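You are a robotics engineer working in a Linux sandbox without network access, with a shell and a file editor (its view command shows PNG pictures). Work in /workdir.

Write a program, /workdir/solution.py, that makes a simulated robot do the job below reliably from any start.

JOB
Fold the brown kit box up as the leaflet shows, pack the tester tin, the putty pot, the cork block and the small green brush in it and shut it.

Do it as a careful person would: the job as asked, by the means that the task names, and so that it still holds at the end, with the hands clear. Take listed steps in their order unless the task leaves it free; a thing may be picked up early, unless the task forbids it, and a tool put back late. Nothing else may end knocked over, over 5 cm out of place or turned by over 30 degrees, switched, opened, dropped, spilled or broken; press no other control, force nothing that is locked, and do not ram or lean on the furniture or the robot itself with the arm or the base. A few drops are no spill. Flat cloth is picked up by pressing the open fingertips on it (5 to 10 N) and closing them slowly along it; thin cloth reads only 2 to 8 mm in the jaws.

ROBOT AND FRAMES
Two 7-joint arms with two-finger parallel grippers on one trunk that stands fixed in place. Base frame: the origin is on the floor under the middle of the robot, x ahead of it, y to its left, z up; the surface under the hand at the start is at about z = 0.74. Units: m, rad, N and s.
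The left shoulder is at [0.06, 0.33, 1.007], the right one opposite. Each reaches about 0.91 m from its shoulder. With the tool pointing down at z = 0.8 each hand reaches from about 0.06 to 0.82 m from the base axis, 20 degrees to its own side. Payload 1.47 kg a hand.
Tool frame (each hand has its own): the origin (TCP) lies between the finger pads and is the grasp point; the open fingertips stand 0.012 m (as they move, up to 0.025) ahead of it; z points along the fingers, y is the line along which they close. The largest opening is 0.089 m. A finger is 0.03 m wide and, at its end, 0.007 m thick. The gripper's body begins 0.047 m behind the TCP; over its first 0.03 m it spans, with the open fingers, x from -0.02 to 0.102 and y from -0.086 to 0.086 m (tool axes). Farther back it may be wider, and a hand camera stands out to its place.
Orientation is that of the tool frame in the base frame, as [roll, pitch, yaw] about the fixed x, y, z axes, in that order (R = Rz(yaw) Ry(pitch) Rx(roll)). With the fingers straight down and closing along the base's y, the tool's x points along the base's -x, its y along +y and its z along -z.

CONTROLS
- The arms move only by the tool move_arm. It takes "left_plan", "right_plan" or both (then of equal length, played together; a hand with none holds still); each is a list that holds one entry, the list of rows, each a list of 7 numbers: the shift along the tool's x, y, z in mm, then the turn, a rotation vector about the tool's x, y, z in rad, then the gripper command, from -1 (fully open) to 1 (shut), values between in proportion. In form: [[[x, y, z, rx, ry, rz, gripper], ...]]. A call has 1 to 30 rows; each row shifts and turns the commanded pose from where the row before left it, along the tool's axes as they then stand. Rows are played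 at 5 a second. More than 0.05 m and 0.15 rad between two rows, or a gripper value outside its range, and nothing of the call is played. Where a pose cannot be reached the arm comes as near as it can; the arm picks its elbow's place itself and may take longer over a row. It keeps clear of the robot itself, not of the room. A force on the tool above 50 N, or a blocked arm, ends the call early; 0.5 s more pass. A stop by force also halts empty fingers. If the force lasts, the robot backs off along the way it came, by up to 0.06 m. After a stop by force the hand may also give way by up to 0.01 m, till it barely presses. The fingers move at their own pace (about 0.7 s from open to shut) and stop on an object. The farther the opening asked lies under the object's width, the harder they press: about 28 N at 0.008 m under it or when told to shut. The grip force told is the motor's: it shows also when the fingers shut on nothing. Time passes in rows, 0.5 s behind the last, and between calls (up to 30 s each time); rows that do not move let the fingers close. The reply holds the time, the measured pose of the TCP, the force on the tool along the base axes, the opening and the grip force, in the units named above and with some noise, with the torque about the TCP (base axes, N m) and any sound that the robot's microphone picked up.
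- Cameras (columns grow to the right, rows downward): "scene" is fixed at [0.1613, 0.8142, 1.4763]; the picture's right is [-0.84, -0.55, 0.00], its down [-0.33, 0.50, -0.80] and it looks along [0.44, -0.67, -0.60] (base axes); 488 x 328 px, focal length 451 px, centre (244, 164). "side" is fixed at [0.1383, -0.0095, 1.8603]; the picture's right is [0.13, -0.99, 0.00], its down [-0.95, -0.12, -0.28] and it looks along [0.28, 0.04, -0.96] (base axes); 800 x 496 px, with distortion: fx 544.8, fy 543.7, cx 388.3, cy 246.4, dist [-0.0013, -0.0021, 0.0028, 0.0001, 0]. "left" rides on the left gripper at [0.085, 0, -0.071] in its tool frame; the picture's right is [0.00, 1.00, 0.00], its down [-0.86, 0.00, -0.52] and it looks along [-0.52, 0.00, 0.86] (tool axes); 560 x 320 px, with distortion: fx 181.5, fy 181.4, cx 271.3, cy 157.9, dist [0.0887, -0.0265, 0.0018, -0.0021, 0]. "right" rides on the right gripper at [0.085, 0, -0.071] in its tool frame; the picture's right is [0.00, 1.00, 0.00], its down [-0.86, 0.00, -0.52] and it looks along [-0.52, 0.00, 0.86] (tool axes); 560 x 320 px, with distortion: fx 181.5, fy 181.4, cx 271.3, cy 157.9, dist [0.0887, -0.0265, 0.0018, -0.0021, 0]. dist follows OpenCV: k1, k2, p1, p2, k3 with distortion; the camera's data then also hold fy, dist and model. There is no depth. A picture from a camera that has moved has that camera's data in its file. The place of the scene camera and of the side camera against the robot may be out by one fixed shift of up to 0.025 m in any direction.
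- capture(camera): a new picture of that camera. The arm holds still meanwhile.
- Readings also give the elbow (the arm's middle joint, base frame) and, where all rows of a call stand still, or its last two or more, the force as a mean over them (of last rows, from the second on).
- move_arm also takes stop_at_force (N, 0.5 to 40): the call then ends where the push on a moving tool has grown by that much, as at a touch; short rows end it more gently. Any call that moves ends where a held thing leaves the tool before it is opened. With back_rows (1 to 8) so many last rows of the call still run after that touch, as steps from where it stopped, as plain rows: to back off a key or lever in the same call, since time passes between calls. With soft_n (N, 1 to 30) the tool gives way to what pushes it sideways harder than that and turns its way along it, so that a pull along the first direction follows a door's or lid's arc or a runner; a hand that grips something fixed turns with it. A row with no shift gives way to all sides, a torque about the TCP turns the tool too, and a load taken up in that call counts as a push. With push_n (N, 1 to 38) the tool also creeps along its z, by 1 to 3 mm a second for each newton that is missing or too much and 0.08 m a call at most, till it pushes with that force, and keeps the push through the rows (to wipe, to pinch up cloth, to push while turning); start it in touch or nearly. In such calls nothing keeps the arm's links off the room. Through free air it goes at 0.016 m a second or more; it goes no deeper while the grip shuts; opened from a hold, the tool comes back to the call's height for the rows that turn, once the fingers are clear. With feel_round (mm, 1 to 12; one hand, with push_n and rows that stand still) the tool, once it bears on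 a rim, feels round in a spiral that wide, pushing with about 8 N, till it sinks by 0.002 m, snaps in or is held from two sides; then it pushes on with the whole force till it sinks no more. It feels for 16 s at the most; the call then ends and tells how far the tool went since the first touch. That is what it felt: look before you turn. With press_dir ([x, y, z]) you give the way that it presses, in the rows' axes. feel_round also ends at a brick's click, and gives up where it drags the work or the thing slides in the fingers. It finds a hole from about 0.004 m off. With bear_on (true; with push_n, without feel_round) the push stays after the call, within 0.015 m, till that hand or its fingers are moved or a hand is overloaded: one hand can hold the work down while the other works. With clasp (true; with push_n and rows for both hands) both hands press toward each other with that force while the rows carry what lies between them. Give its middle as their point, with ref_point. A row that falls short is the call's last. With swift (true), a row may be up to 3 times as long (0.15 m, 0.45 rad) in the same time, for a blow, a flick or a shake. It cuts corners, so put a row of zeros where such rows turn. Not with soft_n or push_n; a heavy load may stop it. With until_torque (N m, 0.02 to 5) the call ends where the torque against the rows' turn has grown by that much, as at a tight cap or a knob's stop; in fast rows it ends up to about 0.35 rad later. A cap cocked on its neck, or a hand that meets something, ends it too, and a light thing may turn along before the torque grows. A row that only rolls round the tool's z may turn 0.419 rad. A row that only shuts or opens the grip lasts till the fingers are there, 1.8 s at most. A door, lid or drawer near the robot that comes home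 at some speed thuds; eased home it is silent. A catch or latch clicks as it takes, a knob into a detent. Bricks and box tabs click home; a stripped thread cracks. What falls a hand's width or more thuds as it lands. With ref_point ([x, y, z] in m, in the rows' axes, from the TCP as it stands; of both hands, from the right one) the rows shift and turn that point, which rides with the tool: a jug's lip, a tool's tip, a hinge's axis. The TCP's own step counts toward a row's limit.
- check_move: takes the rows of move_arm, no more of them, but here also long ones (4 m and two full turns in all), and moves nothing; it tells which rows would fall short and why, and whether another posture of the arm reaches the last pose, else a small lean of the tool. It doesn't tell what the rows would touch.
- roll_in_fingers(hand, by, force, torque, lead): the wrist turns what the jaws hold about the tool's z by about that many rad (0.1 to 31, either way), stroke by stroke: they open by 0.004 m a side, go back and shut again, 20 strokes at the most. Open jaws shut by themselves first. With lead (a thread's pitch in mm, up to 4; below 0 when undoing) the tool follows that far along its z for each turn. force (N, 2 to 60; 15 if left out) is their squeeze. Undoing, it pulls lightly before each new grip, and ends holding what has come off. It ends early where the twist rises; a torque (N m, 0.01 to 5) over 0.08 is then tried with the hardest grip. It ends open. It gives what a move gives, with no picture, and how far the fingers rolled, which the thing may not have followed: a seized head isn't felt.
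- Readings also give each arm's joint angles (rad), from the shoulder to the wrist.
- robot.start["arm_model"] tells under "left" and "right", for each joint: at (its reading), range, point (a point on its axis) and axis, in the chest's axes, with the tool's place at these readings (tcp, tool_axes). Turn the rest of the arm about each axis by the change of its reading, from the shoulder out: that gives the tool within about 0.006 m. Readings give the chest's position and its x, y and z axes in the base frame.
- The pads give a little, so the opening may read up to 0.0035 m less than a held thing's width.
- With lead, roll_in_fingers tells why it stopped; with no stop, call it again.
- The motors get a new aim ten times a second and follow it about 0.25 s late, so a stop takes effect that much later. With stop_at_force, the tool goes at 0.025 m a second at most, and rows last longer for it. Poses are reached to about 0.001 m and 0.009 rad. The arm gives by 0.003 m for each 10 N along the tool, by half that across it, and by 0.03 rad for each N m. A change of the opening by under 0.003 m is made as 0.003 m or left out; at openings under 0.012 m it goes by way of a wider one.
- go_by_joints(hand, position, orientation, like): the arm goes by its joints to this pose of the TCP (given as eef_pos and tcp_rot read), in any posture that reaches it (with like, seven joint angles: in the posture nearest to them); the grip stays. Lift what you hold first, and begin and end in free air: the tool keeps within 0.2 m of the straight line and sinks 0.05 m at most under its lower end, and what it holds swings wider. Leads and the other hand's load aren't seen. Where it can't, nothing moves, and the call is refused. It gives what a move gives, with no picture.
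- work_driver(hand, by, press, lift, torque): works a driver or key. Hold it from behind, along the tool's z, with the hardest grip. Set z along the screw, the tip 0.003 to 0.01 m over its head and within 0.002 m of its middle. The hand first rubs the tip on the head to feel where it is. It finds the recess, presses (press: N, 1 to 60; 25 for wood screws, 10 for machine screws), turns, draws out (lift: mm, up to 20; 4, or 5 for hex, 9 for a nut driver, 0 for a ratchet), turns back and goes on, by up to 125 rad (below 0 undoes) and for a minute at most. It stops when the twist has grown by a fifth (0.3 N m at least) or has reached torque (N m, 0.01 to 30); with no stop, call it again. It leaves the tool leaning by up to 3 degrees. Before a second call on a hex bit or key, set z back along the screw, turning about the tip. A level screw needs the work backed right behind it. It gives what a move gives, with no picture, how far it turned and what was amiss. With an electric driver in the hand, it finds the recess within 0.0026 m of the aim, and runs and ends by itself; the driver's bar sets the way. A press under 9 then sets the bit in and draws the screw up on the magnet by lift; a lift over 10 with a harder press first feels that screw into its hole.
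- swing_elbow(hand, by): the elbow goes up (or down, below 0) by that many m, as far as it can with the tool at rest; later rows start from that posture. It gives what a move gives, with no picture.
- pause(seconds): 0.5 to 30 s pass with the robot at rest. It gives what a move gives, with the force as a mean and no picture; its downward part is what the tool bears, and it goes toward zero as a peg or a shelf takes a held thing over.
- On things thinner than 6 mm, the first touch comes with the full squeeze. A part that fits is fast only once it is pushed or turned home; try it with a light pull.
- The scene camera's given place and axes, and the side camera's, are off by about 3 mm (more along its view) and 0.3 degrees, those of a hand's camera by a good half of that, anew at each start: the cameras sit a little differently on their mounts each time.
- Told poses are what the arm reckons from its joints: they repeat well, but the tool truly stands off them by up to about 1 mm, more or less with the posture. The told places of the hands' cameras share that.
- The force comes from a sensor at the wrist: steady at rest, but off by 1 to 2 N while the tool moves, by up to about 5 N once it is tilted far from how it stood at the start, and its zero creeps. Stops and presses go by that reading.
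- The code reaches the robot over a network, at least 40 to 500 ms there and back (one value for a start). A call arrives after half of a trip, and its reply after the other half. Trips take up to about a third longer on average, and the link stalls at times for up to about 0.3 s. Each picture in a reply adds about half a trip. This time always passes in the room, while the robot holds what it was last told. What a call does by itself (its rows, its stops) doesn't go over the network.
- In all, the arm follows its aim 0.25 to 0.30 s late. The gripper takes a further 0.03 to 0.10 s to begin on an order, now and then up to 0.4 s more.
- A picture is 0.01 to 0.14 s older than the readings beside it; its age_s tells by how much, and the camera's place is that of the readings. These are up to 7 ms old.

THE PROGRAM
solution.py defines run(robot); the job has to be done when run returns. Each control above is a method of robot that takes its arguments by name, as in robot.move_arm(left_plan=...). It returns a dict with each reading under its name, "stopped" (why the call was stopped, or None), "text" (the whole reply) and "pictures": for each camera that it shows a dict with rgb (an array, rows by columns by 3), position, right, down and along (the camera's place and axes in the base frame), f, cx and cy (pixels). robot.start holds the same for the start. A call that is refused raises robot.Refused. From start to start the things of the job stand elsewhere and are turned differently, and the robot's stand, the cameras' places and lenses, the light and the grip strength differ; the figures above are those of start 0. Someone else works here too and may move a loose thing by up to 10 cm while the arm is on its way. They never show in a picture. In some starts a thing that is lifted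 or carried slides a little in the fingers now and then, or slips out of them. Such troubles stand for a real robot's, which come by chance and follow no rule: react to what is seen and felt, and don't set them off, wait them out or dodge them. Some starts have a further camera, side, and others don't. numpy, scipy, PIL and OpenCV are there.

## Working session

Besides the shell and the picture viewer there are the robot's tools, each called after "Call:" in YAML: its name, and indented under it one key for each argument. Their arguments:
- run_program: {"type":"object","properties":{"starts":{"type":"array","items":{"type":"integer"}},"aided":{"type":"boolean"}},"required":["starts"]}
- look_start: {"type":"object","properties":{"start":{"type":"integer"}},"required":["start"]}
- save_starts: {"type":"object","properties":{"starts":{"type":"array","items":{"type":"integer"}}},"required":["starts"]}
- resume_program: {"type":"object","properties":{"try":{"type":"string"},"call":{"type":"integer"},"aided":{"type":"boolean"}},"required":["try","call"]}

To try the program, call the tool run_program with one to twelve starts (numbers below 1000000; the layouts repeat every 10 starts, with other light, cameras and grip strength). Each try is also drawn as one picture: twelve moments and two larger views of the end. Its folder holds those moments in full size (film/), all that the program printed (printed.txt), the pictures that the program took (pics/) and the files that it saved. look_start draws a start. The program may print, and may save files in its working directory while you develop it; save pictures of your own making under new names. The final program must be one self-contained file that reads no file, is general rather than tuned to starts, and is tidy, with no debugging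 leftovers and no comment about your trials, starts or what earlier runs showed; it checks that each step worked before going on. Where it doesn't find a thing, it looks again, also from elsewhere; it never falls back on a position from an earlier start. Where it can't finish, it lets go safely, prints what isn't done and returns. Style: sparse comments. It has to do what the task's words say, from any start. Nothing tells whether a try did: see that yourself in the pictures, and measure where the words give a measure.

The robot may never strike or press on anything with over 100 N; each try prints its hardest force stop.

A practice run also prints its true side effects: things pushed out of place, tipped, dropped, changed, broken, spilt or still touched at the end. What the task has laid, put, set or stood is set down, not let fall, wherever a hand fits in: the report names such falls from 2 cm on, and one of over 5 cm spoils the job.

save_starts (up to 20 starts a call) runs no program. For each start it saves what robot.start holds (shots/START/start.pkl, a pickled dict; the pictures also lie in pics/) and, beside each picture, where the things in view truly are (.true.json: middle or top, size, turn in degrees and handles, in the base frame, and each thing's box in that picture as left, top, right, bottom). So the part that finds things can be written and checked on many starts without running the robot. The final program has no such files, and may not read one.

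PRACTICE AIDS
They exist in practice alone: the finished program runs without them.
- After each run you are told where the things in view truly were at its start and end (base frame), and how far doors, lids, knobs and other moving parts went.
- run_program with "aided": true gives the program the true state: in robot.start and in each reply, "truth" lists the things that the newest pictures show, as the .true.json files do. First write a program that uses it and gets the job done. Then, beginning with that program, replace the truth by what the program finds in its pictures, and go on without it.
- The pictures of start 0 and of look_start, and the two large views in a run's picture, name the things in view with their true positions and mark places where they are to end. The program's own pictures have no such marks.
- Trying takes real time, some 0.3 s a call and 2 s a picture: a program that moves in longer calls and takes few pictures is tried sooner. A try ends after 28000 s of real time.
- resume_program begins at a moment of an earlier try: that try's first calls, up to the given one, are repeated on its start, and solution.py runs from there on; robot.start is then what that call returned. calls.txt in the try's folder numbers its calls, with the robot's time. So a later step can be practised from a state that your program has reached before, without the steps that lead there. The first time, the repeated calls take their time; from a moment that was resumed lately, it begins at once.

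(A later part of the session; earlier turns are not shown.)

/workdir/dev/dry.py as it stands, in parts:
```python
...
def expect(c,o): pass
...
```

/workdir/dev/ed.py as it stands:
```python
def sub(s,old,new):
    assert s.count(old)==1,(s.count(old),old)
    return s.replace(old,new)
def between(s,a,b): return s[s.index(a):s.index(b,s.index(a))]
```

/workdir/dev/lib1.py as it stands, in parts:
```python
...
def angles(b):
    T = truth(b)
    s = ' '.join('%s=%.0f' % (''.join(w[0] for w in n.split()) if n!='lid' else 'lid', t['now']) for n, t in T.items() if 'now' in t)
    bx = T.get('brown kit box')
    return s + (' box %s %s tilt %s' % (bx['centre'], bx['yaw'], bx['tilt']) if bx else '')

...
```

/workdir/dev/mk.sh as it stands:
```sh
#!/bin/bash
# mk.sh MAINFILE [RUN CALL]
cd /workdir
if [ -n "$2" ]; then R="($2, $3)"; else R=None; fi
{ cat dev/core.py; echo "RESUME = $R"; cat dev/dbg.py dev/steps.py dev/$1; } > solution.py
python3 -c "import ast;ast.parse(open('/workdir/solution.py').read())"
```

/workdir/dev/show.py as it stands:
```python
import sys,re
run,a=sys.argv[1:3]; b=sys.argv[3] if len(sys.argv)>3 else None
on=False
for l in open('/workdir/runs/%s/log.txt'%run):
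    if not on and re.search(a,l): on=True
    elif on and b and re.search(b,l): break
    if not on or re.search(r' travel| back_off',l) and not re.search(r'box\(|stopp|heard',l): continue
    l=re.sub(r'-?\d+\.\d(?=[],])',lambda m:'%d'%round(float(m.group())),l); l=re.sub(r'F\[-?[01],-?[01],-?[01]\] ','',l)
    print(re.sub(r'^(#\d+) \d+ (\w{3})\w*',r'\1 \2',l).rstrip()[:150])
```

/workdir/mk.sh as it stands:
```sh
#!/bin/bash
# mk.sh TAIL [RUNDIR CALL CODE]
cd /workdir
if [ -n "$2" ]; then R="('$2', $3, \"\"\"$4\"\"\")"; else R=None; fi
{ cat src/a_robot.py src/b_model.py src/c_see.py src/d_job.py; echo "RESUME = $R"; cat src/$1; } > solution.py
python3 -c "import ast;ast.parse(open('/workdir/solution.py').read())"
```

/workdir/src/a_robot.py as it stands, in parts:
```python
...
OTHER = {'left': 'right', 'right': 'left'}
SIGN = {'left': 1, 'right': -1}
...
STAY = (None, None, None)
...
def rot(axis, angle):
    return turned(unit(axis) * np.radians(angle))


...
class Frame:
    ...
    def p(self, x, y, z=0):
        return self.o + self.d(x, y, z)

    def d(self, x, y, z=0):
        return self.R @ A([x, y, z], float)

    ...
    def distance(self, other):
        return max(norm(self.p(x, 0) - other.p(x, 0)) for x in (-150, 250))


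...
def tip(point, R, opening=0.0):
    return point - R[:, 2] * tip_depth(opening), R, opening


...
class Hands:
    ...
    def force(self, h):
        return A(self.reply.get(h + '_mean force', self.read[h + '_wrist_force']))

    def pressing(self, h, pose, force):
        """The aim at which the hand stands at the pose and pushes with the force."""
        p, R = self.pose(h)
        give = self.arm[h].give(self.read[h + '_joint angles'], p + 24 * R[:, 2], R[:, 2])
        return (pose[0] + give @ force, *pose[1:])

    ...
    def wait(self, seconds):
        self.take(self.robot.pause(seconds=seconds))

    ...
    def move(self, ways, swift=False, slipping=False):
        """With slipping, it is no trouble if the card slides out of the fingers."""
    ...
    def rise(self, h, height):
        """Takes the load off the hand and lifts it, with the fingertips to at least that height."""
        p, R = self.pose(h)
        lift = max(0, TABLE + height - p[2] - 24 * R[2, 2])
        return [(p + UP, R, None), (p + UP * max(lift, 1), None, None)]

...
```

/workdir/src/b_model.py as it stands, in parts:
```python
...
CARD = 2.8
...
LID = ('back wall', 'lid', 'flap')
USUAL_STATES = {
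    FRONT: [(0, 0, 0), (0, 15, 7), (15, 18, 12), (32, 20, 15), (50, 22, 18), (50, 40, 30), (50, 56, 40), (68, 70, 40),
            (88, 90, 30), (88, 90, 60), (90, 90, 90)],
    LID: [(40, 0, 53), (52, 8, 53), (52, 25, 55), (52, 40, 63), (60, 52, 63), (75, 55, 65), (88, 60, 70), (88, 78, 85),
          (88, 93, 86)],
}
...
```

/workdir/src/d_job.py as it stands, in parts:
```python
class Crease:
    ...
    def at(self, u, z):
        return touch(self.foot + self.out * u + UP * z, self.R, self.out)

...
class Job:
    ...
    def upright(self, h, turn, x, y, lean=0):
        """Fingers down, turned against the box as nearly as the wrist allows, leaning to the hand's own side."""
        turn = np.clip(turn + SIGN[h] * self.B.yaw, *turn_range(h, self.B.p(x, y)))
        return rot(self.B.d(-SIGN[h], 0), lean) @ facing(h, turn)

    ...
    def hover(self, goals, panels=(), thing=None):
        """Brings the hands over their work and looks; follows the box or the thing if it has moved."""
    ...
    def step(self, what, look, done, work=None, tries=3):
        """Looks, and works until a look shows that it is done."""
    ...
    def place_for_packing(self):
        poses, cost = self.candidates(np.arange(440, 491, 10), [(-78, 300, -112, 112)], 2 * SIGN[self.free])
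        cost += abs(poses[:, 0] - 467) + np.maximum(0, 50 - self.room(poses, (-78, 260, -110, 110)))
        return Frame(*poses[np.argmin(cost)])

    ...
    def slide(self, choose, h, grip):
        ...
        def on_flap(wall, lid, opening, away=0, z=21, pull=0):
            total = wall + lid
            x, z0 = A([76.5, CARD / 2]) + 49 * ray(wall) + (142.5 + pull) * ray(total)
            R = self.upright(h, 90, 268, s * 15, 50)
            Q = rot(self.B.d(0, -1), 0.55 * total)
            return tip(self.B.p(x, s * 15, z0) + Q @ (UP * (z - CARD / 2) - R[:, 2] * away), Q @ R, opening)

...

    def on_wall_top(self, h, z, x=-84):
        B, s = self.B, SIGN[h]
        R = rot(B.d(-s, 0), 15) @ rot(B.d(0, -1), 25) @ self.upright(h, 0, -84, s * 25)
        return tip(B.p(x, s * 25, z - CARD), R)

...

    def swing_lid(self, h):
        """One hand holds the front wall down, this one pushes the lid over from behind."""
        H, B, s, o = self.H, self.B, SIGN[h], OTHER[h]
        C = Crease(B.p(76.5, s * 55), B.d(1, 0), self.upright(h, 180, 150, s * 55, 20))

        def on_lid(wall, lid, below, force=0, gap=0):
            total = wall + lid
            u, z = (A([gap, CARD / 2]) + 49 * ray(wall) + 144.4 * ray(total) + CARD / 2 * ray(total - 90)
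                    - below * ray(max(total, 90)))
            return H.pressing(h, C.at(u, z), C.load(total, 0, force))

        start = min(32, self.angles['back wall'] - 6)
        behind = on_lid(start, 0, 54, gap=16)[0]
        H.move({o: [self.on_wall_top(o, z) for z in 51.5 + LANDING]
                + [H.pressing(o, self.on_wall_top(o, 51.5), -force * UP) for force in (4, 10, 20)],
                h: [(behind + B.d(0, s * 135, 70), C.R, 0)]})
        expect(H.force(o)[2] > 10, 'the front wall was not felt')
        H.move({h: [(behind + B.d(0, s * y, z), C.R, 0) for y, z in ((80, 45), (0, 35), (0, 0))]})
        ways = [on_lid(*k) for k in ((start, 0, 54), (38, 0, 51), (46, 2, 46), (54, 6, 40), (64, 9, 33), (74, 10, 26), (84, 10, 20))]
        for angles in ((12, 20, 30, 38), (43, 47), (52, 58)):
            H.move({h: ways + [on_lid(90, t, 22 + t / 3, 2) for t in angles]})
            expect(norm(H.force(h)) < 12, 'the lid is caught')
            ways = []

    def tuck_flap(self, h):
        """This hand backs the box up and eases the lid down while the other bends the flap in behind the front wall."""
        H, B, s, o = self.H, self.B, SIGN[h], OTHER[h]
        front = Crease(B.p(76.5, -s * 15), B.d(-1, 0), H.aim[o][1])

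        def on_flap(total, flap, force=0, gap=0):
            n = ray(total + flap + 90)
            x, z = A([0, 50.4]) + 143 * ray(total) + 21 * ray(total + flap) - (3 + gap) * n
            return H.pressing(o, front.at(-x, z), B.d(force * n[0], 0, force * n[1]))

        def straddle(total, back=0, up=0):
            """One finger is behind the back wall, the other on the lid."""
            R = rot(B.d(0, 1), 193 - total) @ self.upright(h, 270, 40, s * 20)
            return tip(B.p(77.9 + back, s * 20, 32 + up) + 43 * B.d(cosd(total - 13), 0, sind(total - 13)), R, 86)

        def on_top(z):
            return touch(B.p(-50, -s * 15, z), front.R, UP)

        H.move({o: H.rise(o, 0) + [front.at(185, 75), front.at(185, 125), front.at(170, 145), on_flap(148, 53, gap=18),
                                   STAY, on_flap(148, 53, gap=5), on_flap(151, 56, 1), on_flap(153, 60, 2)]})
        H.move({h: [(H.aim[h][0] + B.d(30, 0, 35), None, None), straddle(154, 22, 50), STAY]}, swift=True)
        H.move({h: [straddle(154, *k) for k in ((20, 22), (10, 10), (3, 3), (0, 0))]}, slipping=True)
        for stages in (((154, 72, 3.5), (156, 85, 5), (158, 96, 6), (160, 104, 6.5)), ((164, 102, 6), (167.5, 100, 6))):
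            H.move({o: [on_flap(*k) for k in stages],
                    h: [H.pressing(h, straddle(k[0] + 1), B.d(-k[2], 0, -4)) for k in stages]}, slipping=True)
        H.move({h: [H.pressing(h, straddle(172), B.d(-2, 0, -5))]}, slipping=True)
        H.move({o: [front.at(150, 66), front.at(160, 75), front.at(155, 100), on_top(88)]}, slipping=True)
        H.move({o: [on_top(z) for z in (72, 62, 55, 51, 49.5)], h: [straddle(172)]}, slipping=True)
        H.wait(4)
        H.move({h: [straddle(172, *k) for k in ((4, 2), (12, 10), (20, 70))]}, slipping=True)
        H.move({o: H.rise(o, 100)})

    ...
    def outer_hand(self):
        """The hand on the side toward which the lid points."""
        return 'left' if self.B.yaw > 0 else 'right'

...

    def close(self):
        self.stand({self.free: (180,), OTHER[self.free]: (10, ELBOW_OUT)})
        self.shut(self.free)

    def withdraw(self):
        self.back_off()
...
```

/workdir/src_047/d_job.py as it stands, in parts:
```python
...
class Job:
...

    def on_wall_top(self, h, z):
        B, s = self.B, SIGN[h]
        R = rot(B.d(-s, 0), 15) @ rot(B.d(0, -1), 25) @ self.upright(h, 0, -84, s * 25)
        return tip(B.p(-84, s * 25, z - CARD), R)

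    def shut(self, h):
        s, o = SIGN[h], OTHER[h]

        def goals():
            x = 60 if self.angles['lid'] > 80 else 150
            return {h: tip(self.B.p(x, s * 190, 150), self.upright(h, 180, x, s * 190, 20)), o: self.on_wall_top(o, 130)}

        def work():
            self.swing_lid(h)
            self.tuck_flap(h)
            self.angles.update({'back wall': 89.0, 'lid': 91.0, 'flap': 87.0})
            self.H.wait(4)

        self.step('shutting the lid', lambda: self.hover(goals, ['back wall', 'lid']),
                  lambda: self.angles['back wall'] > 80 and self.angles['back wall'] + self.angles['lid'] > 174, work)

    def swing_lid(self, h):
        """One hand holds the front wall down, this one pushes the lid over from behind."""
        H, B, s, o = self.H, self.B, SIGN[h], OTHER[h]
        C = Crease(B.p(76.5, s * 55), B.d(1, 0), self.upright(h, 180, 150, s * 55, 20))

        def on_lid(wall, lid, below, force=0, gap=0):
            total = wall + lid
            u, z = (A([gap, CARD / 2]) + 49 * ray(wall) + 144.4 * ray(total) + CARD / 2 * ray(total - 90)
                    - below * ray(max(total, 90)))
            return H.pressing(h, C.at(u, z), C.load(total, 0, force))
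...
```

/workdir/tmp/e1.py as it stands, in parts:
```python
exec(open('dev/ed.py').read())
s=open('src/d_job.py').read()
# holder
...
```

```bash
cd /workdir && cat > tmp/e3.py <<'EOF'
exec(open('dev/ed.py').read())
s=open('src/d_job.py').read()
s=sub(s,between(s,"    def on_wall_top(self","    def swing_lid"),'''    def on_wall_top(self, h, z):
        B, s = self.B, SIGN[h]
        R = rot(B.d(-s, 0), 15) @ rot(B.d(0, -1), 25) @ self.upright(h, 0, -84, s * 25)
        return tip(B.p(-84, s * 25, z - CARD), R)

    def shut(self, h):
        s, o = SIGN[h], OTHER[h]
        tucks = []

        def swung():
            return self.angles['back wall'] + self.angles['lid']

        def goals():
            x = 60 if swung() > 150 else 150
            return {h: tip(self.B.p(x, s * 190, 150), self.upright(h, 180, x, s * 190, 20)), o: self.on_wall_top(o, 130)}

        def work():
            if swung() > 150:
                self.tuck_flap(h, 160, 80)
            else:
                self.swing_lid(h)
                self.tuck_flap(h, 148, 53)
            tucks.append(h)
            self.angles.update(zip(LID, USUAL_STATES[LID][-1]))
            self.H.wait(4)

        self.step('shutting the lid', lambda: self.hover(goals, LID),
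                  lambda: swung() > (168 if len(tucks) > 1 else 175), work, tries=4)

''')
s=sub(s,"def tuck_flap(self, h):","def tuck_flap(self, h, total, flap):")
s=sub(s,between(s,"        H.move({o: H.rise(o, 0) + [front.at(185, 75)","        H.move({o: [front.at(150, 66)"),'''        first = max(total, 154)
        around = [front.at(185, 75), front.at(185, 125), front.at(170, 145)] if total < first else [front.at(180, 120)]
        H.move({o: H.rise(o, 0) + around + [on_flap(total, flap, gap=18), STAY, on_flap(total, flap, gap=5)]
                + [on_flap(*k) for k in ((151, 56, 1), (153, 60, 2)) if k[0] > total]})
        H.move({h: [(H.aim[h][0] + B.d(30, 0, 35), None, None), straddle(first, 22, 50), STAY]}, swift=True)
        H.move({h: [straddle(first, *k) for k in ((20, 22), (10, 10), (3, 3), (0, 0))]}, slipping=True)
        for stages in (((154, 72, 3.5), (156, 86, 5), (158, 100, 6), (160, 112, 6.5), (161, 114, 6.5)),
                       ((164, 112, 6.5), (167.5, 106, 6))):
            stages = [k for k in stages if k[0] >= first]
            H.move({o: [on_flap(*k) for k in stages],
                    h: [H.pressing(h, straddle(k[0] + 1), B.d(-k[2], 0, -4)) for k in stages]}, slipping=True)
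        H.move({h: [H.pressing(h, straddle(172), B.d(-2, 0, -5))]}, slipping=True)
        expect(H.force(h)[2] < 10, 'the flap stands on the front wall')
''')
s=sub(s,'''    def close(self):
''','''    def close(self):
        self.things.clear()
        if self.B.distance(self.place_for_packing()) > 30:
            self.slide(self.place_for_packing, OTHER[self.outer_hand()], self.astride_front)
''')
open('src/d_job.py','w').write(s)
EOF
python3 tmp/e3.py; OMP_NUM_THREADS=1 timeout 500 python3 dev/dry.py -v 0 1 2 3 4 5 6 7 8 9 2>&1 | cut -c1-150 | grep "layout\|slid\|shut" | grep -v "^  sliding.*\[3[0-9][0-9]\|^  sliding.*\[4[0-4]"; grep -n "#21[0-9]" runs/053_start58/log.txt | cut -c1-80; grep -n "#20[0-9]\|== " runs/053_start59/log.txt | tail -8 | cut -c1-80
```

```text
layout 0 [499. -45.  -4.]
  sliding the box         12s j7  2.23  2.36 err   0 hh  89 leaf 145 item  45 j6 0.3 j4 1.9 j135 1.3 wr 255 [ 390.  -105.8   -2. ] 
  sliding the box         12s j7  2.14  0.20 err   0 hh 122 leaf 120 item  42 j6 0.3 j4 1.6 j135 0.8 wr 262 [470.  -35.8  -2. ] 
  shutting the lid        51s j7 -2.44  1.87 err   0 hh  11 leaf 130 item 999 j6 -0.7 j4 0.8 j135 2.4 wr 306  move:269 row 0/5
layout 1 [465. -46.  -8.]
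  sliding the box         12s j7  2.07  0.20 err   0 hh 122 leaf 155 item  41 j6 0.3 j4 1.5 j135 0.8 wr 266 [470.  -37.5  -2. ] 
  shutting the lid        51s j7 -2.50  1.96 err   0 hh  11 leaf 118 item 999 j6 -0.7 j4 0.8 j135 2.4 wr 305  move:269 row 0/5
layout 2 [434. -53.  12.]
  sliding the box         12s j7  2.57  1.97 err   0 hh  82 leaf 208 item  45 j6 0.3 j4 2.0 j135 1.2 wr 264 [ 390.  -110.5   -2. ] 
  sliding the box         12s j7  2.16 -0.20 err   0 hh 122 leaf 138 item  91 j6 0.3 j4 1.5 j135 0.9 wr 260 [470.  -40.5  -2. ] 
  shutting the lid        51s j7 -2.40  1.85 err   0 hh  11 leaf 129 item 999 j6 -0.2 j4 0.8 j135 2.5 wr 277  move:269 row 0/5
layout 3 [458.  37.  13.]
  sliding the box         12s j7  0.60  1.99 err   0 hh 122 leaf 147 item  61 j6 0.3 j4 1.9 j135 0.9 wr 301 [470.    9.4  -2. ] 
  sliding the box         12s j7  1.93 -0.87 err   0 hh  25 leaf 141 item 999 j6 0.4 j4 1.7 j135 0.6 wr 344 [470.  -40.6  -2. ] 
  shutting the lid        52s j7 -2.40  1.90 err   0 hh  11 leaf 252 item 999 j6 -0.2 j4 0.8 j135 2.5 wr 277  move:269 row 0/5
layout 4 [537.  38. -24.]
  sliding the box         12s j7  2.05  0.23 err   0 hh 122 leaf 156 item 130 j6 0.3 j4 1.8 j135 0.8 wr 253 [470.  -37.4  -2. ] 
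  shutting the lid        51s j7 -2.38  1.94 err   0 hh  11 leaf 148 item 999 j6 -0.7 j4 0.8 j135 2.4 wr 306  move:269 row 0/5
layout 5 [484.  -2.  22.]
  sliding the box         12s j7  2.13  0.21 err   0 hh 122 leaf 166 item 127 j6 0.3 j4 1.7 j135 0.9 wr 254 [470.  -37.5  -2. ] 
  shutting the lid        51s j7 -2.39  1.97 err   0 hh  11 leaf 163 item 999 j6 -0.7 j4 0.8 j135 2.4 wr 305  move:269 row 0/5
layout 6 [548. -68.  19.]
  sliding the box         12s j7  2.66  2.07 err   0 hh  63 leaf  77 item  45 j6 0.3 j4 1.6 j135 1.3 wr 348 [ 390.  -113.6   -2. ] 
  sliding the box         12s j7  2.18 -0.20 err   0 hh 122 leaf 103 item  41 j6 0.3 j4 1.5 j135 0.6 wr 267 [470.  -43.6  -2. ] 
  shutting the lid        51s j7 -2.40  1.94 err   0 hh  11 leaf  73 item 999 j6 -0.2 j4 0.8 j135 2.5 wr 277  move:269 row 0/5
layout 7 [544.  -8. -15.]
  sliding the box         12s j7  1.88  0.59 err   0 hh 122 leaf 172 item  93 j6 0.4 j4 1.7 j135 0.7 wr 305 [470.  -11.1  -2. ] 
  shutting the lid        51s j7 -2.43  2.02 err   0 hh  11 leaf 191 item 999 j6 -0.1 j4 0.6 j135 2.5 wr 258  move:269 row 0/5
layout 8 [ 519. -129.    1.]
  sliding the box         12s j7  2.58  1.99 err   0 hh  89 leaf 133 item  44 j6 0.3 j4 1.4 j135 2.3 wr 337 [ 390.  -108.8   -2. ] 
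  sliding the box         12s j7  2.14 -0.19 err   0 hh 122 leaf  71 item  41 j6 0.3 j4 1.6 j135 0.7 wr 264 [470.  -48.8  -2. ] 
  shutting the lid        51s j7 -2.50  1.88 err   0 hh  11 leaf 101 item 999 j6 -0.2 j4 0.8 j135 2.5 wr 276  move:269 row 0/5
layout 9 [457.  85. -15.]
  sliding the box         12s j7  1.79  0.56 err   0 hh 122 leaf 120 item 131 j6 0.4 j4 1.5 j135 0.7 wr 316 [470.   31.7  -2. ] 
  sliding the box         12s j7  1.93 -0.86 err   0 hh  51 leaf  50 item 999 j6 0.4 j4 1.7 j135 0.9 wr 341 [470.  -38.3  -2. ] 
  shutting the lid        52s j7 -2.25  1.92 err   0 hh  11 leaf 175 item 999 j6 -0.2 j4 0.8 j135 2.5 wr 279  move:269 row 0/5
188:#210 501 travel L[49.9,229.7,170.2] F[0.1,-0.2,0.2] w89 R[47.0,-13.8,123.1] 
192:#213 508 travel L[-98.8,254.3,235.3] F[0.2,-0.2,0.2] R[-84.4,-125.4,235.2] F
193:#215 514 travel L[-83.4,25.9,127.2] F[0.0,0.0,0.5] R[150.2,-188.1,151.9] F[0
195:#218 521 swing_lid L[-82.9,25.7,48.2] F[-2.8,2.5,22.7] R[272.4,-190.5,118.4]
196:#219 523 swing_lid R[271.1,-55.2,47.5] F[0.1,0.7,-0.5] 
183:#200 493 work R[43.3,-323.2,2.7] F[-0.0,-0.1,0.3] w18 
184:#201 494 carry R[42.8,-323.5,71.0] F[-0.3,-0.0,0.1] w18 
185:#202 498 carry R[47.2,-15.5,72.4] F[-0.1,-0.1,-0.1] w18 
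186:#203 501 carry R[46.8,-13.7,5.7] F[-0.1,-0.1,0.0] w18 
187:#204 503 carry R[46.9,-14.6,76.0] F[-0.1,-0.4,-0.6] w29 
188:#205 505 travel L[50.1,229.9,170.2] F[-0.5,-0.2,-0.4] w89 R[46.8,-14.1,123.0
191:== shutting the lid
192:#208 511 travel L[-95.3,155.5,236.1] F[-0.2,-0.2,-0.6] R[-86.2,-224.7,236.4]
```

```bash
cd /workdir && cat > tmp/e4.py <<'EOF'
exec(open('dev/ed.py').read())
s=open('src/d_job.py').read()
s=sub(s,'''            if swung() > 150:
                self.tuck_flap(h, 160, 80)
            else:
                self.swing_lid(h)
                self.tuck_flap(h, 148, 53)
''','''            if swung() <= 150:
                self.swing_lid(h)
            self.tuck_flap(h, low=swung() > 150)
''')
s=sub(s,"def tuck_flap(self, h, total, flap):","def tuck_flap(self, h, low):")
s=sub(s,between(s,"        first = max(total, 154)","            H.move({o: [on_flap(*k) for k in stages],"),'''        if low:
            ways = [front.at(180, 110), on_flap(164, 85, gap=18), STAY, on_flap(164, 85, gap=5)]
            bending = (163, 92, 4), (163, 104, 6), (163, 116, 7)
        else:
            ways = [front.at(185, 75), front.at(185, 125), front.at(170, 145), on_flap(148, 53, gap=18), STAY,
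                    on_flap(148, 53, gap=5), on_flap(151, 56, 1), on_flap(153, 60, 2)]
            bending = (154, 72, 3.5), (156, 86, 5), (158, 100, 6), (160, 112, 6.5)
        H.move({o: H.rise(o, 0) + ways})
        H.move({h: [(H.aim[h][0] + B.d(30, 0, 35), None, None), straddle(bending[0][0], 22, 50), STAY]}, swift=True)
        H.move({h: [straddle(bending[0][0], *k) for k in ((20, 22), (10, 10), (3, 3), (0, 0))]}, slipping=True)
        for stages in (bending, ((164, 112, 6.5), (167.5, 106, 6))):
''')
open('src/d_job.py','w').write(s)
EOF
python3 tmp/e4.py; sed -n '/def tuck_flap/,/# Packing/p' src/d_job.py; grep -n "look\|#23[0-9]" runs/053_start58/log.txt | tail -12 | cut -c1-100;  ./mk.sh z_dev.py 053_start58 234 "J.shut(J.free)"
```

```text
    def tuck_flap(self, h, low):
        """This hand backs the box up and eases the lid down while the other bends the flap in behind the front wall."""
        H, B, s, o = self.H, self.B, SIGN[h], OTHER[h]
        front = Crease(B.p(76.5, -s * 15), B.d(-1, 0), H.aim[o][1])

        def on_flap(total, flap, force=0, gap=0):
            n = ray(total + flap + 90)
            x, z = A([0, 50.4]) + 143 * ray(total) + 21 * ray(total + flap) - (3 + gap) * n
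            return H.pressing(o, front.at(-x, z), B.d(force * n[0], 0, force * n[1]))

        def straddle(total, back=0, up=0):
            """One finger is behind the back wall, the other on the lid."""
            R = rot(B.d(0, 1), 193 - total) @ self.upright(h, 270, 40, s * 20)
            return tip(B.p(77.9 + back, s * 20, 32 + up) + 43 * B.d(cosd(total - 13), 0, sind(total - 13)), R, 86)

        def on_top(z):
            return touch(B.p(-50, -s * 15, z), front.R, UP)

        if low:
            ways = [front.at(180, 110), on_flap(164, 85, gap=18), STAY, on_flap(164, 85, gap=5)]
            bending = (163, 92, 4), (163, 104, 6), (163, 116, 7)
        else:
            ways = [front.at(185, 75), front.at(185, 125), front.at(170, 145), on_flap(148, 53, gap=18), STAY,
                    on_flap(148, 53, gap=5), on_flap(151, 56, 1), on_flap(153, 60, 2)]
            bending = (154, 72, 3.5), (156, 86, 5), (158, 100, 6), (160, 112, 6.5)
        H.move({o: H.rise(o, 0) + ways})
        H.move({h: [(H.aim[h][0] + B.d(30, 0, 35), None, None), straddle(bending[0][0], 22, 50), STAY]}, swift=True)
        H.move({h: [straddle(bending[0][0], *k) for k in ((20, 22), (10, 10), (3, 3), (0, 0))]}, slipping=True)
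        for stages in (bending, ((164, 112, 6.5), (167.5, 106, 6))):
            H.move({o: [on_flap(*k) for k in stages],
                    h: [H.pressing(h, straddle(k[0] + 1), B.d(-k[2], 0, -4)) for k in stages]}, slipping=True)
        H.move({h: [H.pressing(h, straddle(172), B.d(-2, 0, -5))]}, slipping=True)
        expect(H.force(h)[2] < 10, 'the flap stands on the front wall')
        H.move({o: [front.at(150, 66), front.at(160, 75), front.at(155, 100), on_top(88)]}, slipping=True)
        H.move({o: [on_top(z) for z in (72, 62, 55, 51, 49.5)], h: [straddle(172)]}, slipping=True)
        H.wait(4)
        H.move({h: [straddle(172, *k) for k in ((4, 2), (12, 10), (20, 70))]}, slipping=True)
        H.move({o: H.rise(o, 100)})

    # Packing
189:  look [470.1 -67.7  -1.9] sup 0.39 
194:  look [470.9 -68.8  -1.6] sup 0.40  bw 40 lid 0 flap 49
207:#230 544 tuck_flap L[-27.3,6.2,92.7] F[-0.5,0.8,4.1] R[41.8,-20.7,55.7] F[1.1,0.8,4.2] w87 stopp
209:#231 546 back_off L[-27.3,5.8,92.6] F[-0.2,0.7,3.6] R[45.2,-21.0,59.6] F[0.2,0.6,0.4] w89 
210:#232 547 back_off L[-27.2,5.5,112.1] F[0.5,0.0,0.1] w25 R[44.4,-21.3,123.8] F[0.2,0.2,0.4] w89 
211:#234 552 travel L[-98.7,255.8,236.0] F[0.1,0.0,0.1] R[-88.0,-123.4,236.1] F[0.1,0.5,0.5] 
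212:#236 556 travel L[-85.0,24.3,127.5] F[0.2,0.0,0.4] R[149.7,-191.7,148.5] F[0.2,-0.1,-0.2] 
213:  look [471.7 -68.8  -3.4] sup 0.40  bw 86 lid 78 flap 87
214:#239 561 work L[-42.5,16.7,93.1] F[-1.2,1.2,3.7] R[155.2,-186.2,149.5] F[0.4,0.6,0.2] stopped in
220:  look [481.5 -76.8  -2.2] sup 0.39  bw 86 lid 78 flap 87
227:  look [492.5 -85.2  -0.9] sup 0.32  bw 76 lid 89 flap 74
234:  look [504.1 -95.5   0.7] sup 0.39  bw 86 lid 78 flap 89
```

Call:
resume_program:
  try: "053_start58"
  call: 234
  aided: true

```text
start 58: the program ran to its end; ended at 596 s after 22 calls; force stops 1, the hardest at 55 N; side effects: none; picture: runs/054_start58/film.png
truly, at the start (base frame, m): brown kit box middle [0.519, -0.129, 0.741], turned -89.0 degrees; tester tin middle [0.36, 0.149, 0.751], turned -139.0 degrees; brown kit box inside top [0.521, -0.129, 0.743], turned -89.0 degrees; putty pot middle [0.341, -0.325, 0.751], turned -12.0 degrees; cork block middle [0.511, 0.165, 0.75], turned -37.0 degrees; small green brush middle [0.476, -0.387, 0.748], turned 41.0 degrees; brown kit box left front ear middle [0.415, 0.0, 0.741], turned to -0.0 degrees (shut 90.0, open 0.0); brown kit box left side middle [0.517, 0.002, 0.741], turned to 0.0 degrees (shut 90.0, open 0.0); brown kit box right front ear middle [0.419, -0.262, 0.741], turned to -0.0 degrees (shut 90.0, open 0.0); brown kit box right side middle [0.522, -0.261, 0.741], turned to 0.0 degrees (shut 90.0, open 0.0); brown kit box left back ear middle [0.618, 0.003, 0.741], turned to 0.0 degrees (shut 90.0, open 0.0); brown kit box front wall middle [0.418, -0.131, 0.741], turned to -0.0 degrees (shut 90.0, open 0.0); brown kit box wall top middle [0.39, -0.132, 0.741], turned to -0.0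 degrees (shut 90.0, open 0.0); brown kit box right back ear middle [0.623, -0.258, 0.741], turned to 0.0 degrees (shut 90.0, open 0.0); brown kit box inner wall middle [0.363, -0.132, 0.741], turned to -0.0 degrees (shut 90.0, open 0.0); brown kit box back wall middle [0.621, -0.128, 0.741], turned to -0.0 degrees (shut 90.0, open 0.0)
truly, at the end (base frame, m): brown kit box middle [0.468, -0.069, 0.741], turned -94.0 degrees; tester tin middle [0.465, -0.003, 0.754], turned -171.0 degrees; brown kit box inside top [0.47, -0.069, 0.743], turned -94.0 degrees; putty pot middle [0.456, -0.135, 0.754], turned 12.0 degrees; cork block middle [0.45, -0.069, 0.753], turned -4.0 degrees; small green brush middle [0.514, -0.071, 0.751], turned 86.0 degrees; brown kit box wall top middle [0.395, -0.064, 0.79], turned to 94.4 degrees (shut 90.0, open 0.0); brown kit box front wall middle [0.391, -0.064, 0.766], turned to 89.4 degrees (shut 90.0, open 0.0); brown kit box lid flap middle [0.403, -0.064, 0.767], turned to 86.0 degrees (shut 90.0, open 0.0); brown kit box inner wall middle [0.399, -0.064, 0.766], turned to 84.7 degrees (shut 90.0, open 0.0); brown kit box left front ear middle [0.4, 0.013, 0.766], turned to 89.6 degrees (shut 90.0, open 0.0); brown kit box lid middle [0.475, -0.069, 0.789], turned to 93.7 degrees (shut 90.0, open 0.0); brown kit box right front ear middle [0.39, -0.14, 0.765], turned to 89.6 degrees (shut 90.0, open 0.0); brown kit box left lid wing middle [0.479, 0.031, 0.77], turned to 93.8 degrees (shut 90.0, open 0.0); brown kit box left side middle [0.475, 0.037, 0.766], turned to 89.9 degrees (shut 90.0, open 0.0); brown kit box right lid wing middle [0.466, -0.17, 0.77], turned to 93.6 degrees (shut 90.0, open 0.0)
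truly, parts that move: brown kit box left front ear turns from 90 (shut) to 0 (open) degrees: -0 at the start, -43 to 168.2 on the way, 89.6 at the end; brown kit box left side turns from 90 (shut) to 0 (open) degrees: 0 at the start, 0 to 150.3 on the way, 89.9 at the end; brown kit box right front ear turns from 90 (shut) to 0 (open) degrees: -0 at the start, -56 to 168.8 on the way, 89.6 at the end; brown kit box right side turns from 90 (shut) to 0 (open) degrees: 0 at the start, 0 to 153.9 on the way, 91.5 at the end; brown kit box left back ear turns from 90 (shut) to 0 (open) degrees: 0 at the start, -43 to 166 on the way, 89.4 at the end; brown kit box front wall turns from 90 (shut) to 0 (open) degrees: -0 at the start, -0 to 90.7 on the way, 89.4 at the end; brown kit box wall top turns from 90 (shut) to 0 (open) degrees: -0 at the start, -0 to 96.5 on the way, 94.4 at the end; brown kit box right back ear turns from 90 (shut) to 0 (open) degrees: 0 at the start, -56 to 168.5 on the way, 89.5 at the end
```

```bash
cd /workdir; python3 dev/show.py 054_start58 '== shutting' | cut -c1-170; grep -n "#21[0-7] " runs/053_start58/log.txt | cut -c1-60; sed -n 208,220p runs/053_start58/calls.txt | cut -c1-100; ./mk.sh z_dev.py 053_start58 222 "J.tuck_flap(J.free, False); J.H.wait(4); J.angles.update(zip(LID, USUAL_STATES[LID][-1])); J.shut(J.free)"
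```

```text
== shutting the lid
#2 tra L[-85,26,127] R[150,-189,151] flap=89 fw=89 iw=85 lfe=90 ls=90 lw=94 lid=78 rbe=89 rfe=90 rs=92 rw=94 wt=94 box(0,-0,-1)
  look [470.9 -67.1  -2] sup 0.40 err(-0,2,1) bw 86 lid 78/78 flap 91/89
#5 tuc L[-91,14,67] box(0,-2,-1)
#6 tuc R[63,-20,103] w86 bw=86 box(0,-2,-1)
#7 tuc R[41,-20,54] w87 lbe=89 box(-1,-2,-1)
#8 tuc L[-74,14,65] F[-6,1,0] R[39,-21,52] F[7,0,2] w89 flap=101 box(-1,-3,-1)
#9 tuc L[-78,14,55] F[-4,0,0] R[38,-21,49] F[6,0,2] w89 flap=96 lid=82 box(-1,-3,-2)
#10 tuc R[38,-20,48] F[4,1,4] w89 flap=92 lid=84 box(0,-2,-2)
#11 tuc L[-96,14,82] R[36,-20,45] F[2,0,2] w87 lid=86 box(-3,-2,-2) stopped in row 3 (right hand): the held thing left the tool; the commanded pose is
#12 tuc L[-37,11,96] box(-3,-2,-2)
#13 tuc L[-36,11,57] F[1,0,2] R[38,-20,48] w86 bw=88 flap=86 lid=93 box(-3,-2,-2)
#15 tuc R[58,-20,117] w86 box(-3,-2,-2)
#16 tuc L[-38,10,99] box(-3,-2,-2)
#18 tra L[-83,25,126] R[60,-191,149] box(-3,-2,-2)
#20 tra L[-85,25,127] R[59,-190,151] box(-3,-2,-2)
  look [467.  -68.5  -5. ] sup 0.33 err(-1,0,-1) bw 88/88 lid 93/94 flap 74/86
DONE
188:#210 501 travel L[49.9,229.7,170.2] F[0.1,-0.2,0.2] w89 
192:#213 508 travel L[-98.8,254.3,235.3] F[0.2,-0.2,0.2] R[-
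193:#215 514 travel L[-83.4,25.9,127.2] F[0.0,0.0,0.5] R[150
208 496.9 s move_arm
209 498.9 s move_arm
210 500.9 s move_arm
211 501.1 s capture
212 501.5 s capture
213 507.6 s move_arm
214 511.5 s go_by_joints
215 514.4 s move_arm
216 514.7 s capture
217 515.1 s capture
218 520.7 s move_arm
219 522.7 s move_arm
220 525.9 s move_arm
```

Call:
resume_program:
  try: "053_start58"
  call: 222
  aided: true

```text
start 58: the program ran to its end; ended at 533 s after 1 calls; force stops 0; side effects: kit box flap is still touched; picture: runs/055_start58/film.png
truly, at the start (base frame, m): brown kit box middle [0.519, -0.129, 0.741], turned -89.0 degrees; tester tin middle [0.36, 0.149, 0.751], turned -139.0 degrees; brown kit box inside top [0.521, -0.129, 0.743], turned -89.0 degrees; putty pot middle [0.341, -0.325, 0.751], turned -12.0 degrees; cork block middle [0.511, 0.165, 0.75], turned -37.0 degrees; small green brush middle [0.476, -0.387, 0.748], turned 41.0 degrees; brown kit box left front ear middle [0.415, 0.0, 0.741], turned to -0.0 degrees (shut 90.0, open 0.0); brown kit box left side middle [0.517, 0.002, 0.741], turned to 0.0 degrees (shut 90.0, open 0.0); brown kit box right front ear middle [0.419, -0.262, 0.741], turned to -0.0 degrees (shut 90.0, open 0.0); brown kit box right side middle [0.522, -0.261, 0.741], turned to 0.0 degrees (shut 90.0, open 0.0); brown kit box left back ear middle [0.618, 0.003, 0.741], turned to 0.0 degrees (shut 90.0, open 0.0); brown kit box front wall middle [0.418, -0.131, 0.741], turned to -0.0 degrees (shut 90.0, open 0.0); brown kit box wall top middle [0.39, -0.132, 0.741], turned to -0.0 degrees (shut 90.0, open 0.0); brown kit box right back ear middle [0.623, -0.258, 0.741], turned to 0.0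 degrees (shut 90.0, open 0.0); brown kit box inner wall middle [0.363, -0.132, 0.741], turned to -0.0 degrees (shut 90.0, open 0.0); brown kit box back wall middle [0.621, -0.128, 0.741], turned to -0.0 degrees (shut 90.0, open 0.0)
truly, at the end (base frame, m): brown kit box middle [0.473, -0.069, 0.741], turned -92.0 degrees; tester tin middle [0.468, -0.003, 0.754], turned -169.0 degrees; brown kit box inside top [0.475, -0.069, 0.743], turned -92.0 degrees; putty pot middle [0.462, -0.136, 0.754], turned 13.0 degrees; cork block middle [0.455, -0.07, 0.753], turned -3.0 degrees; small green brush middle [0.518, -0.07, 0.751], turned 88.0 degrees; brown kit box lid flap middle [0.403, -0.066, 0.835], turned to 65.1 degrees (shut 90.0, open 0.0); brown kit box wall top middle [0.399, -0.066, 0.791], turned to 85.5 degrees (shut 90.0, open 0.0); brown kit box right lid wing middle [0.469, -0.169, 0.804], turned to 94.4 degrees (shut 90.0, open 0.0); brown kit box lid middle [0.483, -0.069, 0.82], turned to 65.4 degrees (shut 90.0, open 0.0); brown kit box front wall middle [0.396, -0.066, 0.766], turned to 89.4 degrees (shut 90.0, open 0.0); brown kit box inner wall middle [0.403, -0.066, 0.767], turned to 93.6 degrees (shut 90.0, open 0.0); brown kit box left front ear middle [0.402, 0.011, 0.766], turned to 89.6 degrees (shut 90.0, open 0.0); brown kit box right side middle [0.469, -0.174, 0.766], turned to 91.5 degrees (shut 90.0, open 0.0); brown kit box right back ear middle [0.541, -0.15, 0.765], turned to 93.7 degrees (shut 90.0, open 0.0); brown kit box right front ear middle [0.397, -0.142, 0.765], turned to 89.6 degrees (shut 90.0, open 0.0)
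truly, parts that move: brown kit box left front ear turns from 90 (shut) to 0 (open) degrees: -0 at the start, -43 to 168.2 on the way, 89.6 at the end; brown kit box left side turns from 90 (shut) to 0 (open) degrees: 0 at the start, 0 to 150.3 on the way, 89.9 at the end; brown kit box right front ear turns from 90 (shut) to 0 (open) degrees: -0 at the start, -56 to 168.8 on the way, 89.6 at the end; brown kit box right side turns from 90 (shut) to 0 (open) degrees: 0 at the start, 0 to 153.9 on the way, 91.5 at the end; brown kit box left back ear turns from 90 (shut) to 0 (open) degrees: 0 at the start, -43 to 166 on the way, 94.1 at the end; brown kit box front wall turns from 90 (shut) to 0 (open) degrees: -0 at the start, -0 to 90.7 on the way, 89.4 at the end; brown kit box wall top turns from 90 (shut) to 0 (open) degrees: -0 at the start, -0 to 96.5 on the way, 85.5 at the end; brown kit box right back ear turns from 90 (shut) to 0 (open) degrees: 0 at the start, -56 to 168.5 on the way, 93.7 at the end
```

```bash
cd /workdir && cat runs/055_start58/log.txt | cut -c1-260
```

```text
#1 532 tuck_flap L[-86.4,17.5,87.2] F[-0.1,0.3,1.2] flap=65 fw=89 iw=94 lfe=90 lid=65 rbe=94 rfe=90 rs=92 rw=94 wt=86 box(2,-0,-0) 
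Traceback (most recent call last):
  File "solution.py", line 1649, in run
    exec(RESUME[2], dict(globals(), J=J, T=T)); print('DONE')
    ~~~~^^^^^^^^^^^^^^^^^^^^^^^^^^^^^^^^^^^^^^
  File "<string>", line 1, in <module>
  File "solution.py", line 1379, in tuck_flap
    H.move({o: H.rise(o, 0) + ways})
    ~~~~~~^^^^^^^^^^^^^^^^^^^^^^^^^^
  File "solution.py", line 289, in move
    raise Hitch(f'the {h} hand fell short')
<run_path>.Hitch: the left hand fell short
```

```bash
cd /workdir && ./mk.sh z_dev.py 053_start58 217 "J.B=Frame(470.9,-68.8,-1.6); J.angles.update({'back wall':40,'lid':0}); J.swing_lid(J.free); J.tuck_flap(J.free, False); J.H.wait(4); J.angles.update(zip(LID, USUAL_STATES[LID][-1])); J.shut(J.free)"
```

```text
(no output)
```

Call:
resume_program:
  try: "053_start58"
  call: 217
  aided: true

```text
start 58: the program ran to its end; ended at 563 s after 23 calls; force stops 0; side effects: none; picture: runs/056_start58/film.png
truly, at the start (base frame, m): brown kit box middle [0.519, -0.129, 0.741], turned -89.0 degrees; tester tin middle [0.36, 0.149, 0.751], turned -139.0 degrees; brown kit box inside top [0.521, -0.129, 0.743], turned -89.0 degrees; putty pot middle [0.341, -0.325, 0.751], turned -12.0 degrees; cork block middle [0.511, 0.165, 0.75], turned -37.0 degrees; small green brush middle [0.476, -0.387, 0.748], turned 41.0 degrees; brown kit box left front ear middle [0.415, 0.0, 0.741], turned to -0.0 degrees (shut 90.0, open 0.0); brown kit box left side middle [0.517, 0.002, 0.741], turned to 0.0 degrees (shut 90.0, open 0.0); brown kit box right front ear middle [0.419, -0.262, 0.741], turned to -0.0 degrees (shut 90.0, open 0.0); brown kit box right side middle [0.522, -0.261, 0.741], turned to 0.0 degrees (shut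 90.0, open 0.0); brown kit box left back ear middle [0.618, 0.003, 0.741], turned to 0.0 degrees (shut 90.0, open 0.0); brown kit box front wall middle [0.418, -0.131, 0.741], turned to -0.0 degrees (shut 90.0, open 0.0); brown kit box wall top middle [0.39, -0.132, 0.741], turned to -0.0 degrees (shut 90.0, open 0.0); brown kit box right back ear middle [0.623, -0.258, 0.741], turned to 0.0 degrees (shut 90.0, open 0.0); brown kit box inner wall middle [0.363, -0.132, 0.741], turned to -0.0 degrees (shut 90.0, open 0.0); brown kit box back wall middle [0.621, -0.128, 0.741], turned to -0.0 degrees (shut 90.0, open 0.0)
truly, at the end (base frame, m): brown kit box middle [0.468, -0.068, 0.741], turned -93.0 degrees; tester tin middle [0.464, -0.003, 0.754], turned -170.0 degrees; brown kit box inside top [0.469, -0.068, 0.743], turned -93.0 degrees; putty pot middle [0.456, -0.135, 0.754], turned 12.0 degrees; cork block middle [0.449, -0.069, 0.753], turned -4.0 degrees; small green brush middle [0.513, -0.07, 0.751], turned 87.0 degrees; brown kit box wall top middle [0.394, -0.064, 0.791], turned to 85.5 degrees (shut 90.0, open 0.0); brown kit box lid flap middle [0.402, -0.065, 0.768], turned to 86.4 degrees (shut 90.0, open 0.0); brown kit box front wall middle [0.391, -0.064, 0.766], turned to 89.4 degrees (shut 90.0, open 0.0); brown kit box inner wall middle [0.398, -0.065, 0.767], turned to 93.6 degrees (shut 90.0, open 0.0); brown kit box left front ear middle [0.398, 0.013, 0.766], turned to 89.6 degrees (shut 90.0, open 0.0); brown kit box lid middle [0.475, -0.069, 0.789], turned to 93.3 degrees (shut 90.0, open 0.0); brown kit box right front ear middle [0.39, -0.141, 0.765], turned to 89.6 degrees (shut 90.0, open 0.0); brown kit box left lid wing middle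 [0.477, 0.032, 0.771], turned to 94.0 degrees (shut 90.0, open 0.0); brown kit box left side middle [0.473, 0.038, 0.766], turned to 89.9 degrees (shut 90.0, open 0.0); brown kit box right lid wing middle [0.466, -0.169, 0.771], turned to 93.8 degrees (shut 90.0, open 0.0)
truly, parts that move: brown kit box left front ear turns from 90 (shut) to 0 (open) degrees: -0 at the start, -43 to 168.2 on the way, 89.6 at the end; brown kit box left side turns from 90 (shut) to 0 (open) degrees: 0 at the start, 0 to 150.3 on the way, 89.9 at the end; brown kit box right front ear turns from 90 (shut) to 0 (open) degrees: -0 at the start, -56 to 168.8 on the way, 89.6 at the end; brown kit box right side turns from 90 (shut) to 0 (open) degrees: 0 at the start, 0 to 153.9 on the way, 91.5 at the end; brown kit box left back ear turns from 90 (shut) to 0 (open) degrees: 0 at the start, -43 to 166 on the way, 89.4 at the end; brown kit box front wall turns from 90 (shut) to 0 (open) degrees: -0 at the start, -0 to 90.7 on the way, 89.4 at the end; brown kit box wall top turns from 90 (shut) to 0 (open) degrees: -0 at the start, -0 to 96.5 on the way, 85.5 at the end; brown kit box right back ear turns from 90 (shut) to 0 (open) degrees: 0 at the start, -56 to 168.5 on the way, 89.5 at the end
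```

```bash
cd /workdir && python3 dev/show.py 056_start58 '#' | cut -c1-170
```

```text
#1 swi L[-83,25,48] F[-2,3,23] R[273,-191,117] bw=40 fw=90 iw=94 lbe=94 lfe=90 ls=90 rfe=90 rs=92 rw=94 wt=86
#2 swi R[272,-56,46] flap=53
#3 swi R[23,-57,135] lw=94 lid=39
#4 swi R[13,-57,122] F[2,1,0] lid=48
#5 swi R[2,-57,104] lid=59
#6 tuc L[-84,14,100] F[-1,-1,2] flap=60 lid=62 rbe=94
#7 tuc R[66,-22,108] w86 bw=90
#8 tuc R[44,-22,58] w86
#9 tuc L[-74,14,72] F[-6,0,1] R[41,-23,53] F[7,0,2] w88 bw=86 flap=101 lid=75
#10 tuc L[-78,14,54] F[-5,0,0] R[37,-22,48] F[6,1,1] w88 flap=98 lid=82 rbe=91 box(-2,-0,-0)
#11 tuc R[38,-22,48] F[4,1,5] w89 flap=92 lid=84 rbe=90 box(0,1,-1)
#12 tuc L[-37,10,96] lbe=89 lid=86 box(-3,1,-1)
#13 tuc L[-36,12,64] R[37,-22,46] w86 flap=89 lid=90 box(-3,1,-1) stopped in row 3 (right hand): the held thing left the tool; the commanded pose is n
#14 tuc L[-37,10,57] R[38,-20,47] w86 flap=86 lid=93 box(-3,1,-1)
#16 tuc R[57,-21,118] w86 box(-3,1,-1)
#17 tuc L[-38,10,100] box(-3,1,-1)
== shutting the lid
#19 tra L[-85,24,127] R[60,-191,149] box(-3,1,-1)
#21 tra L[-84,25,127] R[60,-189,151] box(-3,1,-1)
  look [466.8 -68.2  -3] sup 0.35 err(-1,-0,-0) bw 88/88 lid 93/93 flap 74/86
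DONE
```

```bash
cd /workdir && ./mk.sh z_dev.py && rm -rf src_057 && cp -r src src_057
```

```text
(no output)
```

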